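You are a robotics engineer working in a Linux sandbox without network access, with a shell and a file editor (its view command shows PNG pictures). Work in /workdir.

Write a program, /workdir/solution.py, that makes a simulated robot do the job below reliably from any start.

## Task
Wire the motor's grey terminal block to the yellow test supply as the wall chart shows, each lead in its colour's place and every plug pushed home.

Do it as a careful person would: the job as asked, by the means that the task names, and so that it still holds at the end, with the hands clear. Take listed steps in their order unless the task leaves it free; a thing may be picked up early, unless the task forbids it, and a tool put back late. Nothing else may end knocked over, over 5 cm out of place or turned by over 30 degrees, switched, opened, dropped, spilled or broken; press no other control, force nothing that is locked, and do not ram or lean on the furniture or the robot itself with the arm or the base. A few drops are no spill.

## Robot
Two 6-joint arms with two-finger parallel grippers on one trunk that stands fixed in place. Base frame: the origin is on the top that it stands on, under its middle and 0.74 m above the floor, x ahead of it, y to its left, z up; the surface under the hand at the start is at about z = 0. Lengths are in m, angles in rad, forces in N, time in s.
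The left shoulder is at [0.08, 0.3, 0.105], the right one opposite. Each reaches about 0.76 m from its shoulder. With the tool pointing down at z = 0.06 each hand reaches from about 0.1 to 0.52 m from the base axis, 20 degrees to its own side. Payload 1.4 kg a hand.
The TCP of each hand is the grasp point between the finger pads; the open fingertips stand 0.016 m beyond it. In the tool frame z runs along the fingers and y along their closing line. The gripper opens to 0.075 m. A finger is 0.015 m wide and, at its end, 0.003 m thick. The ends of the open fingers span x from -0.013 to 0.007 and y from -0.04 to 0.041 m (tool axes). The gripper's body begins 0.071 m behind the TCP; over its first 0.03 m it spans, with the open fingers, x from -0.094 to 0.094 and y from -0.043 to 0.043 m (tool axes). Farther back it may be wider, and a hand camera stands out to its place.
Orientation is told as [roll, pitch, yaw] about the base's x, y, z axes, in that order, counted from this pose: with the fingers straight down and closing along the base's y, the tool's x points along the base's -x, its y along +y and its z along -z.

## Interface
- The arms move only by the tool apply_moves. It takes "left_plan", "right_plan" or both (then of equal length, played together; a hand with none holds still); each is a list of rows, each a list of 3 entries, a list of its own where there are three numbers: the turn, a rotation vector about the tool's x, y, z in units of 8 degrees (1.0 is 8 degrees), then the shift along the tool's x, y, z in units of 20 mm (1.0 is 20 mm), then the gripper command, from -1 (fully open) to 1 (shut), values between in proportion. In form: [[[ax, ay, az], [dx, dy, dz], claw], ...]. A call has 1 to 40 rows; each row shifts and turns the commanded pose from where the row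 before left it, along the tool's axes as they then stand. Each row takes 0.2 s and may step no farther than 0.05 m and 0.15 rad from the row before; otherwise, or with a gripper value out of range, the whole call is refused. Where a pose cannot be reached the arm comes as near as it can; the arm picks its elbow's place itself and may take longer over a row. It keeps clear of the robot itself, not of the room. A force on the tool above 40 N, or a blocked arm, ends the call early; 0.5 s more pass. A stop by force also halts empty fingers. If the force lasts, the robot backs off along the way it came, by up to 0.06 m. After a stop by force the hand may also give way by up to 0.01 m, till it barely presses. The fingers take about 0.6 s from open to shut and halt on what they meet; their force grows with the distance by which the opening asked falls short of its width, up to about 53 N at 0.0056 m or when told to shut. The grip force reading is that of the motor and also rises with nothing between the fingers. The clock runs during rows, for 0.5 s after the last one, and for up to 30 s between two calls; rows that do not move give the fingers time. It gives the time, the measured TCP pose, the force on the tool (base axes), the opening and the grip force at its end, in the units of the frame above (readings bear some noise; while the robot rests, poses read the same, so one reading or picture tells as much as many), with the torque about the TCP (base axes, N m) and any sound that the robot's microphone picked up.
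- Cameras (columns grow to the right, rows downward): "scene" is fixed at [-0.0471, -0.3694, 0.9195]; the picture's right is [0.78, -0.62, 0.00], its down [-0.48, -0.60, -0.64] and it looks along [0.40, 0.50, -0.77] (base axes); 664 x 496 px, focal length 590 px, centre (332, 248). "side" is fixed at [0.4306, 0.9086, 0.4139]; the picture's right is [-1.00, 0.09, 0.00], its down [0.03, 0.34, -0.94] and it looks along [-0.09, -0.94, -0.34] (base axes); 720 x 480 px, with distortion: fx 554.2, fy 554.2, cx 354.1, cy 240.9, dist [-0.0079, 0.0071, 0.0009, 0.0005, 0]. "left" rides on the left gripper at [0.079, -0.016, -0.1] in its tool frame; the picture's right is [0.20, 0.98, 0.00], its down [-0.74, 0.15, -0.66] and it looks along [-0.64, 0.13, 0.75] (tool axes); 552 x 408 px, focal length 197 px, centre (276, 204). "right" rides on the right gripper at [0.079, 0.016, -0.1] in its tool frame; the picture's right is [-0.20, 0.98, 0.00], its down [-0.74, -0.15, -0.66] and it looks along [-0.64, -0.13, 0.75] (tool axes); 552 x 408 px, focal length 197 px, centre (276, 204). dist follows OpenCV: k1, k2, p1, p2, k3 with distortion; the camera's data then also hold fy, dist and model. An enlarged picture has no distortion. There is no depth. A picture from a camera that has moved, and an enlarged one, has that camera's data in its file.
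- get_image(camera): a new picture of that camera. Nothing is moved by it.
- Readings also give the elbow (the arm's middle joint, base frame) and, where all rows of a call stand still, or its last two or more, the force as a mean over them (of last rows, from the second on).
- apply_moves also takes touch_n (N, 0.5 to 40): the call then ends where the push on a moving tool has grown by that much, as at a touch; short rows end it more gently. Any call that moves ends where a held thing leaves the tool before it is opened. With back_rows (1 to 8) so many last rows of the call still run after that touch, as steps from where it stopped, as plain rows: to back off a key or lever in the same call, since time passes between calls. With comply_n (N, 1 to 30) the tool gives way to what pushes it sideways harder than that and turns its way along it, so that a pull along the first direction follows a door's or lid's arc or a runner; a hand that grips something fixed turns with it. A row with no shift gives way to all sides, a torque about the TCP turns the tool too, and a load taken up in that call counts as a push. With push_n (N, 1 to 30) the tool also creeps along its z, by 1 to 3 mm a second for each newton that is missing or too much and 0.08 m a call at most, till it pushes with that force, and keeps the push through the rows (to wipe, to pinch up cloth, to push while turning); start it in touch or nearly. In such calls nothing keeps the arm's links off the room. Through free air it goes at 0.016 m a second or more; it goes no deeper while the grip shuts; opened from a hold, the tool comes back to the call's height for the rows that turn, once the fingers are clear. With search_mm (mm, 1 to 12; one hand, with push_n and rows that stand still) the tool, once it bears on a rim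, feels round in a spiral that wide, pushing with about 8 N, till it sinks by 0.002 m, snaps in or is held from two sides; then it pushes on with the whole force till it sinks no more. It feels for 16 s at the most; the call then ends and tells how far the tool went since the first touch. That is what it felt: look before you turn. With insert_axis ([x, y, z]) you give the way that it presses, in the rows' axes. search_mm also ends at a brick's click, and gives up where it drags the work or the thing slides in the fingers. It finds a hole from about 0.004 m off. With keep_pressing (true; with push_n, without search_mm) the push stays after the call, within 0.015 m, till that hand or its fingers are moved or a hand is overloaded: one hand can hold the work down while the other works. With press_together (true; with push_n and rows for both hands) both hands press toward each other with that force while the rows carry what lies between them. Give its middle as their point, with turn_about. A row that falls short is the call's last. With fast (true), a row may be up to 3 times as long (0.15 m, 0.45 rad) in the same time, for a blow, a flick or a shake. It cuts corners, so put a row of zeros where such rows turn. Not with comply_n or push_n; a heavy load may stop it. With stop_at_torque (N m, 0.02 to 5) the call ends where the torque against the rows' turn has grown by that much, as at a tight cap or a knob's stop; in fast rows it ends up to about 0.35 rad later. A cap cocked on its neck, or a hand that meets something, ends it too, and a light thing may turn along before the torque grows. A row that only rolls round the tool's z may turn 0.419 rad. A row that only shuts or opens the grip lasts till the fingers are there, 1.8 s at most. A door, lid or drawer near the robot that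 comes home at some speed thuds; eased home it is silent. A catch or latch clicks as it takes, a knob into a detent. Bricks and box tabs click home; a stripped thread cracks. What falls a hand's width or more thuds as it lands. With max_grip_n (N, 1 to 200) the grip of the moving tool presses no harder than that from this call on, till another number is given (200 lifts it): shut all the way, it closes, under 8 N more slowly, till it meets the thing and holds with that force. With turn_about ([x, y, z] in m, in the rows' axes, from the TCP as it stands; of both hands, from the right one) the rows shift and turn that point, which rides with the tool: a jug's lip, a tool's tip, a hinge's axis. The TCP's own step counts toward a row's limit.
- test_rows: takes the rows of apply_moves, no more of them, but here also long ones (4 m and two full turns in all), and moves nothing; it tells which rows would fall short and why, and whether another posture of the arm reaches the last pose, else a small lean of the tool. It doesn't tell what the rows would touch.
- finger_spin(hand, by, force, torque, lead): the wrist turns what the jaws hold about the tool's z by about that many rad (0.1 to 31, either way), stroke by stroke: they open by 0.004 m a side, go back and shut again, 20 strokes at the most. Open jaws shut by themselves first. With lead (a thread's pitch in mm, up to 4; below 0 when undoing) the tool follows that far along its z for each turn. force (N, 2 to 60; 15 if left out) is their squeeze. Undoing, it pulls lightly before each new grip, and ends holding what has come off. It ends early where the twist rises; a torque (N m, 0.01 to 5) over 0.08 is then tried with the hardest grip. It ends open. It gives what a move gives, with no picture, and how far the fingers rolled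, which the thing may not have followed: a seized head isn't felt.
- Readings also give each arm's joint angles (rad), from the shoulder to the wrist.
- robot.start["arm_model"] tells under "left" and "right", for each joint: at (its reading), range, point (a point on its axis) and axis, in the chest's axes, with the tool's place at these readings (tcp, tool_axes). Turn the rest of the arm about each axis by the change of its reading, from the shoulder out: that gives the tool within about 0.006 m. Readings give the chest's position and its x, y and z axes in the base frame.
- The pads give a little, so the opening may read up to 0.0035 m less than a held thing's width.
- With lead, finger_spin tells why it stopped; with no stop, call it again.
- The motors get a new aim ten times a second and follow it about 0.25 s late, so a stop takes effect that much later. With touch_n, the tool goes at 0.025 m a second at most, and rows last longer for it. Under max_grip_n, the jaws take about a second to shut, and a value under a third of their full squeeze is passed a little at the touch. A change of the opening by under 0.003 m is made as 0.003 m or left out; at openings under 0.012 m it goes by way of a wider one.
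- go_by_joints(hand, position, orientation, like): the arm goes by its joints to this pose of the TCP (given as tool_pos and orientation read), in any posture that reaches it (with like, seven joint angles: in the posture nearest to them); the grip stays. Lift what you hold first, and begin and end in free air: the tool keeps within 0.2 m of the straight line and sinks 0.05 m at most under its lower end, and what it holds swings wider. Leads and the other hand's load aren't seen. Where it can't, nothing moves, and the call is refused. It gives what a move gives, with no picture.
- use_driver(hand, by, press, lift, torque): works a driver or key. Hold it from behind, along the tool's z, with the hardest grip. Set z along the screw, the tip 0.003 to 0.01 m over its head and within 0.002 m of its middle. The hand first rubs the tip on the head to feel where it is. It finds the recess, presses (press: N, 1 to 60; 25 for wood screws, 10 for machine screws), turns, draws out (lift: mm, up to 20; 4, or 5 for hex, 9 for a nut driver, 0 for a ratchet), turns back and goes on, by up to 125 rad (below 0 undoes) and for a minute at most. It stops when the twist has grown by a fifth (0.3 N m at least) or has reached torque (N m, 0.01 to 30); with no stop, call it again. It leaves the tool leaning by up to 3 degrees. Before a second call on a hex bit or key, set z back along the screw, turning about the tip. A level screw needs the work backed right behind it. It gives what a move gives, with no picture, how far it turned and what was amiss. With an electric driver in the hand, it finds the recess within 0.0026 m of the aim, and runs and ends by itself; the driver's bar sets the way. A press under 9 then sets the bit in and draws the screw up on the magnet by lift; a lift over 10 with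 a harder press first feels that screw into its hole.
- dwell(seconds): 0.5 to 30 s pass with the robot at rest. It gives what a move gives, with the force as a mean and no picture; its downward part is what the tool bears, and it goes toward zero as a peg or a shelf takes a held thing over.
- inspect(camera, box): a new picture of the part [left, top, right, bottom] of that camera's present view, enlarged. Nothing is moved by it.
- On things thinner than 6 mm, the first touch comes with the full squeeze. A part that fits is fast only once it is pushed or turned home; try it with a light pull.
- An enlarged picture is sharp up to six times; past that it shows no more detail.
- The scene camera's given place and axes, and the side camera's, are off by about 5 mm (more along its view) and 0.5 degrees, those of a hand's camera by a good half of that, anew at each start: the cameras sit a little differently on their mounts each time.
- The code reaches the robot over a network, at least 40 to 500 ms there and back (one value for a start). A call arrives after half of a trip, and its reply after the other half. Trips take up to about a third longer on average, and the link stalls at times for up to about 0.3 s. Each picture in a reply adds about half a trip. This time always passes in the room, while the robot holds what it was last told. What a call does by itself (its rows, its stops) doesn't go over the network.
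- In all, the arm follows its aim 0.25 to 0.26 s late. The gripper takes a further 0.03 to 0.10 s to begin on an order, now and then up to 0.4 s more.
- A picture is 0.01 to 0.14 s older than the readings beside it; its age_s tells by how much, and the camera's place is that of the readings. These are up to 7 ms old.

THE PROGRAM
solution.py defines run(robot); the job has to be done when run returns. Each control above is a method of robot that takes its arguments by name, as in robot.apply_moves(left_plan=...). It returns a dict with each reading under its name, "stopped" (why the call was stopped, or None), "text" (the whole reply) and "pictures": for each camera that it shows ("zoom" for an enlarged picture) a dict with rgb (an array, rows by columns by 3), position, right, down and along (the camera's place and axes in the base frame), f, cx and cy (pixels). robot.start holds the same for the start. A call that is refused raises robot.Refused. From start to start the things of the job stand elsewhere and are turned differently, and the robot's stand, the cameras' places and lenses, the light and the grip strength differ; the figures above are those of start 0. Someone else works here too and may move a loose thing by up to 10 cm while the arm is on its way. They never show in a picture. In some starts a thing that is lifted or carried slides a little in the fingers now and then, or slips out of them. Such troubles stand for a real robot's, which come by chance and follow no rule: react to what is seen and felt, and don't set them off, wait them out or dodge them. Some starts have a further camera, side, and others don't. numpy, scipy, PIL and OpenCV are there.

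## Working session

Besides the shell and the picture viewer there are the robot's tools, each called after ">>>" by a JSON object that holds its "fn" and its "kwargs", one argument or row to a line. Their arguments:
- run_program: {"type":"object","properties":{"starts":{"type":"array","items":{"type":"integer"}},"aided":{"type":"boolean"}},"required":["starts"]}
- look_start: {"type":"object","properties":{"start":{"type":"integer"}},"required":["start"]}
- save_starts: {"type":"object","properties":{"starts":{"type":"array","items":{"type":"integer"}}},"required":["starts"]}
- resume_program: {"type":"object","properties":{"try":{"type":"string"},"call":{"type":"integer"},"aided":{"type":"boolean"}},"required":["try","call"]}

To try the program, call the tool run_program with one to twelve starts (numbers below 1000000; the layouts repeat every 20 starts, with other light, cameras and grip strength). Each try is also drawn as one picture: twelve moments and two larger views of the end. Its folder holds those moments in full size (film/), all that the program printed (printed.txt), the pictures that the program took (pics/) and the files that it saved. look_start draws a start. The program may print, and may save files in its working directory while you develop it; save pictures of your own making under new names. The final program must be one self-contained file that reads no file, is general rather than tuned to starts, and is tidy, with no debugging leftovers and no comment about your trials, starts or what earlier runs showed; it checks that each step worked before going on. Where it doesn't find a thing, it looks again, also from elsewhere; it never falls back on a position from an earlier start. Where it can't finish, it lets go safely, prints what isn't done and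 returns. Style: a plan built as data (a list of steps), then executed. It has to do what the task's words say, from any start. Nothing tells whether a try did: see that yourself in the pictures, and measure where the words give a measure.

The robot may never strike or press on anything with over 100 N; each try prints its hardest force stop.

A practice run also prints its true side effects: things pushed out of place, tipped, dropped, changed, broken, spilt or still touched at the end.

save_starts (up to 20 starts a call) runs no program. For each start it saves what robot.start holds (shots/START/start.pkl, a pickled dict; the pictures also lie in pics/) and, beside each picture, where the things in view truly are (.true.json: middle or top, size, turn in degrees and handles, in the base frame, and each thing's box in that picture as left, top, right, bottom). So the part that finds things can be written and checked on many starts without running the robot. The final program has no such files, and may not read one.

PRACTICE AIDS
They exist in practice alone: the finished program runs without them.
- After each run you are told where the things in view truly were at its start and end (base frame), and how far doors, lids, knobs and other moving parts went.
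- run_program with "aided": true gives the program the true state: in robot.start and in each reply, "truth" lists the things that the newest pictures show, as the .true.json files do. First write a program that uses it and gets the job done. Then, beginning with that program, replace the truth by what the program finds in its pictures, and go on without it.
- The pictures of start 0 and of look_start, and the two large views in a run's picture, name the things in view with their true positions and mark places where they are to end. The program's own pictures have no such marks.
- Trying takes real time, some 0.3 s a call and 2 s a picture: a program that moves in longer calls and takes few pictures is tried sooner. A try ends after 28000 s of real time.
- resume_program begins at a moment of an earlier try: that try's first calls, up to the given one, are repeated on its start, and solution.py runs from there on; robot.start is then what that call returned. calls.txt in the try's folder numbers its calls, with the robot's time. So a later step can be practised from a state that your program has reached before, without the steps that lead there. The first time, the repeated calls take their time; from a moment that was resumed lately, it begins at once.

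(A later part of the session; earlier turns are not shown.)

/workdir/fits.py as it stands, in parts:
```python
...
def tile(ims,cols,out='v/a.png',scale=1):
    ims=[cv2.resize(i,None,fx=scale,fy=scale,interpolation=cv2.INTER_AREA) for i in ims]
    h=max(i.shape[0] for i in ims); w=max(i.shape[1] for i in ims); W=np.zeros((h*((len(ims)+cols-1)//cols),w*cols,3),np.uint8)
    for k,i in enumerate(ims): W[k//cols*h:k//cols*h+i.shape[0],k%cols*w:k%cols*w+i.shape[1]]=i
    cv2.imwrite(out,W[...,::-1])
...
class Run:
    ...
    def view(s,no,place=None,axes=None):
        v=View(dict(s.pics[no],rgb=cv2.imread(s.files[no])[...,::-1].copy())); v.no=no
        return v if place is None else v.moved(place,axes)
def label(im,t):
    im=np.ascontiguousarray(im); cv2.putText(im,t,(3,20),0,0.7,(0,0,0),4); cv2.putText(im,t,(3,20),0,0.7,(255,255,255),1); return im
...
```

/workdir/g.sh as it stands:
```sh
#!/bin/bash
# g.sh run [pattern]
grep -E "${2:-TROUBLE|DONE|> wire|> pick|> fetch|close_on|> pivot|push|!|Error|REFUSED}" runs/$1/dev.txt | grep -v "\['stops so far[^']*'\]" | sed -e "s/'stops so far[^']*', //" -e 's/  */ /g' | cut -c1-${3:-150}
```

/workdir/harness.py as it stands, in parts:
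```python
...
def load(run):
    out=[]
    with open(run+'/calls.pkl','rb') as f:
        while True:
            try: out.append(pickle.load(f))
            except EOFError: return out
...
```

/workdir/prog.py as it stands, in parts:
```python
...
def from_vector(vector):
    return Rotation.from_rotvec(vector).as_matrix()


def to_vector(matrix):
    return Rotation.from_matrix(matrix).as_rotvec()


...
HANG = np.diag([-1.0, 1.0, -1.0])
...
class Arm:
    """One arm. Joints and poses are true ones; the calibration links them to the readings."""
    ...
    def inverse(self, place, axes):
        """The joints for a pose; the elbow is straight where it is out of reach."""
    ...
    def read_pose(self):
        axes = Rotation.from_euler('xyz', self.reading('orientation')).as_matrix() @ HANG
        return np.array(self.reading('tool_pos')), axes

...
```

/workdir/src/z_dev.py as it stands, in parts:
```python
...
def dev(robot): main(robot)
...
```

```bash
cd /workdir; cat > t17.py <<'E'
import sys,harness,numpy as np
from prog import *
from collections import defaultdict
class R: start=None
def series(c,f):
    arm=Arm(R,'left'); P=A=None
    for k,(n,kw,r) in enumerate(c):
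        if n=='go_by_joints' and kw['hand']=='left':
            P=np.array(kw['position']); A=Rotation.from_euler('xyz',kw['orientation']).as_matrix()@HANG
        if n=='apply_moves':
            for a,d,g in kw.get('left_plan',[]):
                P,A=f(P,A,np.array(a),np.array(d))
        if P is not None and 'left_tool_pos' in r:
            arm.reply=r; p,a=arm.read_pose()
            yield k,r['t'],p-P,to_vector(a@A.T),arm.inverse(P,A)
def mk(na,nd): return lambda P,A,a,d:(P+A@d.round(nd)*0.02,A@from_vector(a.round(na)*np.radians(8)))
def mk2(na,nd): return lambda P,A,a,d:(P+A@(d*0.02).round(nd),A@from_vector((a*np.radians(8)).round(na)))
def mk3(na,nd):
    def f(P,A,a,d):
        A2=A@from_vector(a*np.radians(8)); e=Rotation.from_matrix(A2@HANG).as_euler('xyz').round(na)
        return (P+A@d*0.02).round(nd),Rotation.from_euler('xyz',e).as_matrix()@HANG
    return f
F={'exact':mk(9,9),'r2':mk(2,2),'r3':mk(3,3),'si3,4':mk2(3,4),'si4,4':mk2(4,4),'abs3,4':mk3(3,4),'abs4':mk3(4,4)}
for run in sys.argv[1:]:
    c=harness.load('runs/'+run); keys=None
    for name,f in F.items():
        S=list(series(c,f))
        if keys is None:
            keys=defaultdict(list)
            for i in range(1,len(S)):
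                if np.abs(S[i][4]-S[i-1][4]).max()>0.15: keys[tuple(np.r_[S[i][4],S[i-1][4]].round(1))].append(i)
        E=np.vstack([(lambda x:x-x.mean(0))(np.array([np.r_[S[i][2],S[i][3]] for i in v])) for v in keys.values() if len(v)>5])
        print(run,name,(E.std(0)*1e3).round(2))
E
python3 t17.py 020_start20 020_start25 020_start21
```

```text
020_start20 exact [1.7  1.05 1.16 2.67 2.95 5.94]
020_start20 r2 [14.41  8.49  5.04 13.2  16.27 59.15]
020_start20 r3 [1.39 0.86 1.11 2.72 2.61 3.43]
020_start20 si3,4 [ 3.54  2.27  5.81  7.74 11.33 16.54]
020_start20 si4,4 [1.61 0.72 1.   3.23 3.28 4.93]
020_start20 abs3,4 [ 3.37  1.88  2.76  4.52 10.05  8.11]
020_start20 abs4 [1.97 1.48 1.6  2.71 3.01 5.96]
020_start25 exact [1.09 1.1  1.79 3.16 2.32 2.38]
020_start25 r2 [10.95  5.68  6.93 22.07 15.42 35.44]
020_start25 r3 [1.18 1.19 1.78 2.99 2.1  2.84]
020_start25 si3,4 [ 3.6   2.34  5.72 23.25  5.84 11.82]
020_start25 si4,4 [0.98 0.94 1.01 3.19 2.38 2.64]
020_start25 abs3,4 [2.98 2.5  2.67 7.86 8.24 7.18]
020_start25 abs4 [1.27 1.24 1.53 2.92 2.38 2.48]
020_start21 exact [1.18 1.01 1.2  2.49 2.98 2.9 ]
020_start21 r2 [26.94  7.93  5.85 21.32 15.41 97.12]
020_start21 r3 [1.45 1.01 1.41 2.43 2.39 4.72]
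020_start21 si3,4 [ 9.72  5.2   7.52 22.28  8.18 40.58]
020_start21 si4,4 [1.27 0.89 1.1  2.18 2.24 3.68]
020_start21 abs3,4 [ 5.33  2.65  2.84  5.87  5.81 25.55]
020_start21 abs4 [2.64 1.02 2.61 2.48 3.1  3.2 ]
```

```bash
cd /workdir; for s in 22 25; do echo == $s; ./g.sh 020_start$s 'TROUBLE|DONE|> wire|push|> fetch|!|> pivot' 110 | grep -v 'push ((5 0))'; done
```

```text
== 22
[82 t154 p42] > wire (brown L)
[134 t248 p66] > pivot (0.4887)
[151 t276 p67] > pivot (0.4887)
[188 t329 p75] ! apply_moves ['heard: snap']
[188 t329 p75] push ((8 13 16 16)) -> True tip [ -2.2 -2. -17.7] F [1.6, 1.5, 16.2]
[190 t332 p75] push ((19 22)) -> False tip [ -4.8 -3.1 -25.4] F [-1.4, -0.6, 20.8]
[195 t342 p75] push ((15 6 0 -3 0)) -> False tip [ -1.2 0.3 -19.1] F [-1.1, -3.4, -1.0]
[198 t346 p75] DONE L
[198 t346 p75] > wire (brown F1)
[245 t418 p96] > pivot (0.2793)
[262 t446 p97] > pivot (0.2793)
[279 t472 p98] > pivot (0.2793)
[347 t560 p108] push ((8 13 16 16)) -> False tip [-0.1 2.7 -2.2] F [1.4, 0.0, 16.0]
[385 t605 p112] push ((8 13 16 16)) -> False tip [ -3.7 20.4 -18.1] F [-2.5, 1.4, 10.3]
[390 t613 p112] ! apply_moves ['stopped in row 3 (left hand): the force on the tool passed its limit at 40 N (
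[391 t614 p112] TROUBLE in push the arm stopped: stopped in row 3 (left hand): the force on the tool passed it
[397 t624 p112] > wire (brown F1)
[442 t699 p133] > pivot (0.2793)
[459 t725 p134] > pivot (0.2793)
[497 t779 p142] ! apply_moves ['heard: snap', 'stops so far: 1, the hardest at 40 N']
[497 t779 p142] push ((8 13 16 16)) -> True tip [ -1.2 -1.2 -15.7] F [2.6, -0.3, 13.1]
[499 t782 p142] push ((19 22)) -> False tip [ -3.9 -1.5 -22.6] F [0.6, -0.3, 21.6]
[504 t790 p142] push ((15 6 0 -3 0)) -> False tip [ -1.7 0.3 -18. ] F [-0.3, 0.0, 0.8]
[507 t795 p142] DONE F1
[507 t795 p142] > wire (green E)
[560 t885 p166] > pivot (0.3491)
[579 t914 p168] TROUBLE in turn_upright the plug is not seen in the fingers
[585 t925 p168] > wire (green E)
[643 t1016 p192] > pivot (0.3491)
[660 t1044 p193] > pivot (0.3491)
[706 t1105 p203] push ((8 13 16 16)) -> False tip [-0.6 0.3 -2.2] F [0.3, -0.3, 15.3]
[728 t1133 p207] push ((8 13 16 16)) -> False tip [-1.2 1. -2.7] F [0.0, 0.2, 15.3]
[754 t1163 p211] push ((8 13 16 16)) -> False tip [-0.9 0.4 -2.9] F [-0.9, -0.3, 15.5]
[776 t1190 p215] push ((8 13 16 16)) -> False tip [-1. 0.8 -2.7] F [1.3, 0.6, 16.5]
[812 t1238 p224] push ((8 13 16 16)) -> False tip [-0.9 -0.4 -2.5] F [-0.5, -1.2, 15.5]
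[825 t1256 p226] push ((8 13 16 16)) -> False tip [-1.3 0.6 -2.4] F [-0.3, 0.5, 15.7]
[847 t1282 p230] push ((8 13 16 16)) -> False tip [-1.2 0.3 -2.8] F [-0.7, -1.6, 15.1]
[865 t1305 p233] push ((8 13 16 16)) -> False tip [-1.6 0.2 -2.4] F [-2.0, -0.7, 14.5]
[868 t1310 p233] TROUBLE in insert the pin does not find the socket
[874 t1320 p233] > wire (green E)
[930 t1404 p257] > pivot (0.3491)
[947 t1431 p258] > pivot (0.3491)
[991 t1496 p266] push ((8 13 16 16)) -> False tip [-1.9 0.8 -2.6] F [0.8, 0.6, 16.5]
[1019 t1530 p270] push ((8 13 16 16)) -> False tip [-1.3 0.4 -2.8] F [-0.6, -0.4, 16.6]
[1045 t1561 p274] push ((8 13 16 16)) -> False tip [-1.8 0.8 -2.8] F [-1.1, 0.9, 16.3]
[1070 t1591 p278] push ((8 13 16 16)) -> False tip [-1.9 1.4 -3.3] F [-1.9, -2.2, 14.5]
[1115 t1648 p287] push ((8 13 16 16)) -> False tip [-1.8 1.2 -2.9] F [-0.3, 0.3, 17.5]
[1145 t1683 p291] push ((8 13 16 16)) -> False tip [-2.2 1.1 -2.8] F [-0.2, -0.4, 16.7]
[1166 t1708 p295] push ((8 13 16 16)) -> False tip [-5.8 1.3 -4.2] F [-3.1, -0.8, 14.0]
[1190 t1738 p299] push ((8 13 16 16)) -> False tip [-29.3 11.1 -33.3] F [-1.7, 3.2, 7.8]
[1196 t1748 p299] push ((20 24 27 30 32)) -> False tip [-35. 12.3 -53.5] F [-4.8, 2.8, 37.3]
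[1199 t1758 p299] ! apply_moves ['left hand out of reach, approached as far as the arm can: row 13 (row 13: jo
[1200 t1759 p299] TROUBLE in push the arm stopped: out of reach
[1206 t1769 p299] > wire (green FR)
[1260 t1852 p323] > pivot (0.2793)
[1277 t1879 p324] > pivot (0.2793)
[1294 t1905 p325] > pivot (0.2793)
[1311 t1931 p326] TROUBLE in turn_upright the plug does not turn upright
[1317 t1943 p326] > wire (green FR)
[1356 t2018 p348] > fetch (green Plug([322. 425. 6.] ax[ 0.84 -0.54 -0. ] boss[-0.5 -0.8 0.3]))
[1382 t2069 p351] > wire (green FR)
[1435 t2152 p375] > pivot (0.2793)
[1452 t2182 p376] > pivot (0.2793)
[1509 t2258 p386] push ((8 13 16 16)) -> False tip [-1.4 0.2 -2.2] F [1.6, 0.5, 17.0]
[1536 t2289 p390] push ((8 13 16 16)) -> False tip [-1.4 0.4 -2. ] F [2.6, 1.0, 16.9]
[1557 t2314 p393] push ((8 13 16 16)) -> False tip [-1.8 0.4 -2.3] F [0.7, 0.4, 17.0]
[1579 t2340 p397] push ((8 13 16 16)) -> False tip [-2.3 0.1 -2.4] F [-1.6, 0.2, 16.3]
[1617 t2389 p405] push ((8 13 16 16)) -> False tip [ -0.7 -1.4 -10.4] F [1.7, -0.3, 16.1]
[1622 t2396 p405] ! apply_moves ['heard: snap', 'stops so far: 1, the hardest at 40 N']
[1622 t2396 p405] push ((20 24 27 30 32)) -> True tip [ -5.1 -2.1 -30.1] F [0.1, 0.1, 30.2]
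[1627 t2404 p405] push ((15 6 0 -3 0)) -> False tip [ -1.8 -0.4 -20.6] F [-2.8, 1.1, -2.3]
[1630 t2408 p405] DONE FR
[1630 t2408 p405] > wire (blue N)
[1684 t2498 p429] > pivot (0.4189)
[1701 t2525 p430] > pivot (0.4189)
[1719 t2557 p431] TROUBLE in insert the hand is held back
[1725 t2567 p431] > wire (blue N)
[1789 t2675 p459] > pivot (0.4189)
[1806 t2702 p460] > pivot (0.4189)
[1856 t2769 p469] push ((8 13 16 16)) -> False tip [-1.8 -1.9 -3.3] F [0.1, 0.9, 17.9]
[1885 t2803 p473] push ((8 13 16 16)) -> False tip [-2.5 -2. -3.7] F [-1.3, 0.2, 17.1]
[1909 t2833 p477] push ((8 13 16 16)) -> False tip [-2.5 -2.4 -3.5] F [0.7, 0.3, 17.2]
[1944 t2876 p481] push ((8 13 16 16)) -> False tip [-2.8 -2.5 -3.6] F [0.1, 0.7, 16.9]
[1993 t2937 p490] push ((8 13 16 16)) -> False tip [-2.3 -2.6 -8.8] F [-0.7, -0.2, 14.9]
[1998 t2945 p490] ! apply_moves ['heard: snap', 'stops so far: 1, the hardest at 40 N']
[1998 t2945 p490] push ((20 24 27 30 32)) -> True tip [ -9.6 -7.6 -33.6] F [-1.0, -1.5, 28.5]
[2003 t2955 p490] push ((15 6 0 -3 0)) -> False tip [ -2.6 -3. -20.3] F [-1.4, -1.6, -0.8]
[2006 t2959 p490] DONE N
[2006 t2959 p490] > wire (blue B2)
[2038 t3011 p509] > fetch (blue Plug([349. 387. 15.] ax[ 0.27 -0.66 0.7 ] boss[-0.8 -0.6 -0.2]))
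== 25
[76 t118 p40] > wire (brown L)
[130 t207 p66] > pivot (0.2793)
[192 t285 p76] push ((8 13 16 16)) -> False tip [-0.6 0.2 -2.5] F [-1.0, -0.4, 15.4]
[219 t313 p80] push ((8 13 16 16)) -> False tip [-1. 0.8 -1.7] F [1.5, 1.4, 15.9]
[251 t346 p84] push ((8 13 16 16)) -> False tip [-1. 1.1 -1.9] F [0.6, 0.3, 15.2]
[288 t383 p88] push ((8 13 16 16)) -> False tip [-1.4 1.5 -2.2] F [0.9, 0.1, 16.4]
[332 t433 p97] push ((8 13 16 16)) -> False tip [-0.5 -0.5 -1.8] F [1.2, 0.7, 16.3]
[367 t469 p101] push ((8 13 16 16)) -> False tip [-0.7 -0.7 -1.9] F [0.8, 0.9, 16.4]
[403 t506 p105] ! apply_moves ['heard: snap']
[403 t506 p105] push ((8 13 16 16)) -> True tip [ -1.6 -0.2 -17.4] F [1.4, 0.1, 12.6]
[405 t509 p105] push ((19 22)) -> False tip [ -2.8 0.6 -20.9] F [-0.5, -0.5, 20.8]
[410 t516 p105] push ((15 6 0 -3 0)) -> False tip [ -0.6 1. -17.1] F [-1.3, 0.3, -1.0]
[413 t520 p105] DONE L
[413 t520 p105] > wire (brown F1)
[448 t573 p126] > fetch (brown Plug([350. 12. 10.] ax[ 0.94 0.28 -0.2 ] boss[-0.3 1. 0. ]))
[473 t620 p132] TROUBLE in fetch the cord is not between the fingers
[476 t624 p132] > wire (brown F1)
[511 t677 p153] > fetch (brown Plug([350. 12. 9.] ax[ 0.94 0.27 -0.19] boss[-0.3 1. 0. ]))
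[548 t743 p162] TROUBLE in fetch the cord is not between the fingers
[551 t747 p162] > wire (brown F1)
[586 t799 p183] > fetch (brown Plug([350. 12. 8.] ax[ 0.95 0.27 -0.15] boss[-0.3 1. 0. ]))
[607 t844 p192] TROUBLE in fetch the cord cannot be taken
[610 t848 p192] > wire (green E)
[652 t910 p216] > fetch (green Plug([131. 319. 6.] ax[-0.12 0.99 0. ] boss[1. 0.1 0.2]))
[683 t963 p219] > wire (green E)
[725 t1031 p243] > fetch (green Plug([362. 270. 6.] ax[0.42 0.91 0. ] boss[-0.9 0.4 -0.2]))
[755 t1083 p246] > wire (green E)
[815 t1169 p272] > pivot (0.2793)
[832 t1197 p273] > pivot (0.2793)
[896 t1275 p283] push ((8 13 16 16)) -> False tip [ 0.8 0.1 -1.3] F [-0.7, 1.7, 13.2]
[930 t1310 p287] push ((8 13 16 16)) -> False tip [ 1.5 -0.6 -3.1] F [1.4, 0.6, 14.0]
[956 t1336 p291] push ((8 13 16 16)) -> False tip [ 1.9 0. -1.6] F [2.2, 0.2, 14.9]
[982 t1363 p295] push ((8 13 16 16)) -> False tip [ 2.7 -0.6 -3.7] F [3.4, 0.4, 16.1]
[1037 t1424 p304] push ((8 13 16 16)) -> False tip [ 0.4 -0.7 -5.6] F [2.4, 1.4, 14.9]
[1072 t1461 p308] push ((8 13 16 16)) -> False tip [ 0.4 -0.7 -1.8] F [0.3, 0.0, 13.3]
[1097 t1487 p312] push ((8 13 16 16)) -> False tip [ 1. -0.8 -4.8] F [1.5, 0.9, 15.0]
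[1135 t1526 p316] push ((8 13 16 16)) -> False tip [ 0.4 -6.8 -4.5] F [-0.1, -0.6, 10.1]
[1138 t1530 p316] TROUBLE in insert the pin does not find the socket
[1144 t1540 p316] > wire (green FR)
[1207 t1634 p342] > pivot (0.2793)
[1224 t1662 p343] > pivot (0.2793)
[1287 t1742 p353] push ((8 13 16 16)) -> False tip [ 0. -0.6 -2.4] F [0.6, -0.3, 12.7]
[1302 t1757 p355] ! apply_moves ['left hand out of reach, approached as far as the arm can: row 1 (row 1: join
[1303 t1758 p355] TROUBLE in trim the arm stopped: out of reach
[1309 t1768 p355] > wire (green FR)
[1366 t1854 p381] > pivot (0.2793)
[1383 t1880 p382] > pivot (0.2793)
[1434 t1944 p392] push ((8 13 16 16)) -> False tip [-1. -0.4 -2.5] F [1.1, -0.4, 16.7]
[1453 t1966 p396] push ((8 13 16 16)) -> False tip [ -0.7 -1.3 -15.4] F [2.7, -1.3, 18.6]
[1457 t1972 p396] ! apply_moves ['heard: snap']
[1457 t1972 p396] push ((20 24 27 30 32)) -> True tip [ -4.9 0.5 -33.1] F [-0.9, 0.7, 25.4]
[1462 t1980 p396] push ((15 6 0 -3 0)) -> False tip [ 0.3 -1.7 -21.3] F [-1.6, 3.0, -1.7]
[1465 t1984 p396] DONE FR
[1465 t1984 p396] > wire (blue N)
[1533 t2094 p426] > pivot (0.2793)
[1575 t2147 p434] ! apply_moves ['heard: snap']
[1575 t2147 p434] push ((8 13 16 16)) -> True tip [ -0.3 0.4 -18.9] F [0.8, 0.4, 12.1]
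[1577 t2150 p434] push ((19 22)) -> False tip [ -2.1 0. -22.5] F [-0.2, 1.2, 19.7]
[1582 t2157 p434] push ((15 6 0 -3 0)) -> False tip [ -0.9 0.7 -19.1] F [-1.3, 0.8, -1.8]
[1585 t2161 p434] DONE N
[1585 t2161 p434] > wire (blue B2)
[1620 t2214 p455] > fetch (blue Plug([335. 145. 6.] ax[ 0.32 -0.95 0. ] boss[-0.9 -0.3 0. ]))
[1646 t2261 p458] > wire (blue B2)
[1703 t2346 p481] > pivot (0.2793)
[1739 t2396 p489] ! apply_moves ['heard: snap']
[1739 t2396 p489] push ((8 13 16 16)) -> True tip [ -1.1 0.9 -19.5] F [-0.1, 1.1, 13.8]
[1741 t2399 p489] push ((19 22)) -> False tip [ -1.3 0.6 -24. ] F [0.0, 1.7, 21.8]
[1746 t2407 p489] push ((15 6 0 -3 0)) -> False tip [ -0.4 1.2 -19.3] F [0.0, -0.1, 0.4]
[1749 t2411 p489] DONE B2
[1749 t2411 p489] > wire (black B1)
[1812 t2508 p515] > pivot (0.2793)
[1871 t2578 p525] push ((8 13 16 16)) -> False tip [-1.2 -1.3 -2.1] F [-0.7, 0.8, 14.5]
[1902 t2610 p529] push ((8 13 16 16)) -> False tip [-1.1 -2.2 -2. ] F [-0.1, 0.1, 15.3]
[1925 t2634 p533] push ((8 13 16 16)) -> False tip [-1.1 -1.5 -2.1] F [0.4, -0.9, 15.5]
[1948 t2658 p537] push ((8 13 16 16)) -> False tip [-1.4 -2. -1.8] F [0.8, 0.8, 15.8]
[1980 t2699 p544] push ((8 13 16 16)) -> False tip [ -0.4 -0.4 -12.6] F [0.2, -0.1, 15.3]
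[1984 t2705 p544] ! apply_moves ['heard: snap']
[1984 t2705 p544] push ((20 24 27 30 32)) -> True tip [ -3.8 1.3 -28.9] F [-0.8, -0.1, 26.2]
[1989 t2712 p544] push ((15 6 0 -3 0)) -> False tip [ 0. -0.6 -19.5] F [-2.5, 0.9, -0.5]
[1992 t2716 p544] DONE B1
[1992 t2716 p544] > wire (black F2)
[2039 t2791 p566] ! apply_moves ['stopped in row 6 (left hand): the held thing left the tool; the commanded po
[2040 t2792 p566] TROUBLE in pick the arm stopped: stopped in row 6 (left hand): the held thing left the tool;
[2043 t2796 p566] > wire (black F2)
[2094 t2872 p589] > pivot (0.2793)
[2136 t2928 p598] push ((8 13 16 16)) -> False tip [-0.1 0.7 -4.3] F [0.7, -1.3, 16.8]
[2153 t2947 p601] push ((8 13 16 16)) -> False tip [-0.6 0.9 -4.2] F [0.9, -0.1, 14.8]
[2178 t2973 p605] push ((8 13 16 16)) -> False tip [ 0.2 0.2 -4.3] F [1.9, -0.2, 16.7]
[2194 t2991 p608] push ((8 13 16 16)) -> False tip [-0.4 -0.2 -5.3] F [1.4, -0.1, 15.5]
[2224 t3030 p615] push ((8 13 16 16)) -> False tip [ -0.3 0. -12.5] F [1.6, -1.1, 16.4]
[2225 t3032 p615] ! apply_moves ['heard: snap']
[2225 t3032 p615] push ((20 24 27 30 32)) -> True tip [ -1. -0.5 -21. ] F [-0.9, -0.4, 17.2]
[2230 t3038 p615] push ((15 6 0 -3 0)) -> False tip [ -1.8 -0.7 -18. ] F [-4.3, 2.6, -2.0]
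[2233 t3042 p615] DONE F2
```

```bash
cd /workdir; cat > land.py <<'E'
"""landing pictures of all pecks: python3 land.py run[,run] [lo hi]"""
import sys,re
from fits import *
ims=[]; lo,hi=(int(sys.argv[2]),int(sys.argv[3])) if len(sys.argv)>2 else (0,9999)
for run in sys.argv[1].split(','):
    R=Run('runs/'+run)
    for l in open('runs/'+run+'/dev.txt'):
        m=re.match(r'\[(\d+) t\d+ p(\d+)\] +push \(\(8 13.*tip \[ *(\S+) +(\S+) +([-\d.]+)',l)
        if m and lo<=int(m[2])-1<=hi:
            v=R.view(int(m[2])-1); ims.append(label(v.rgb[54:354,126:426].copy(),'%d %s'%(v.no,m[5])))
n=len(ims); sc=min(1,(1800*1100/(n*300*300))**.5); tile(ims,int(1800/(300*sc)),scale=sc)
E
python3 land.py 020_start22
```

```text
(no output)
```

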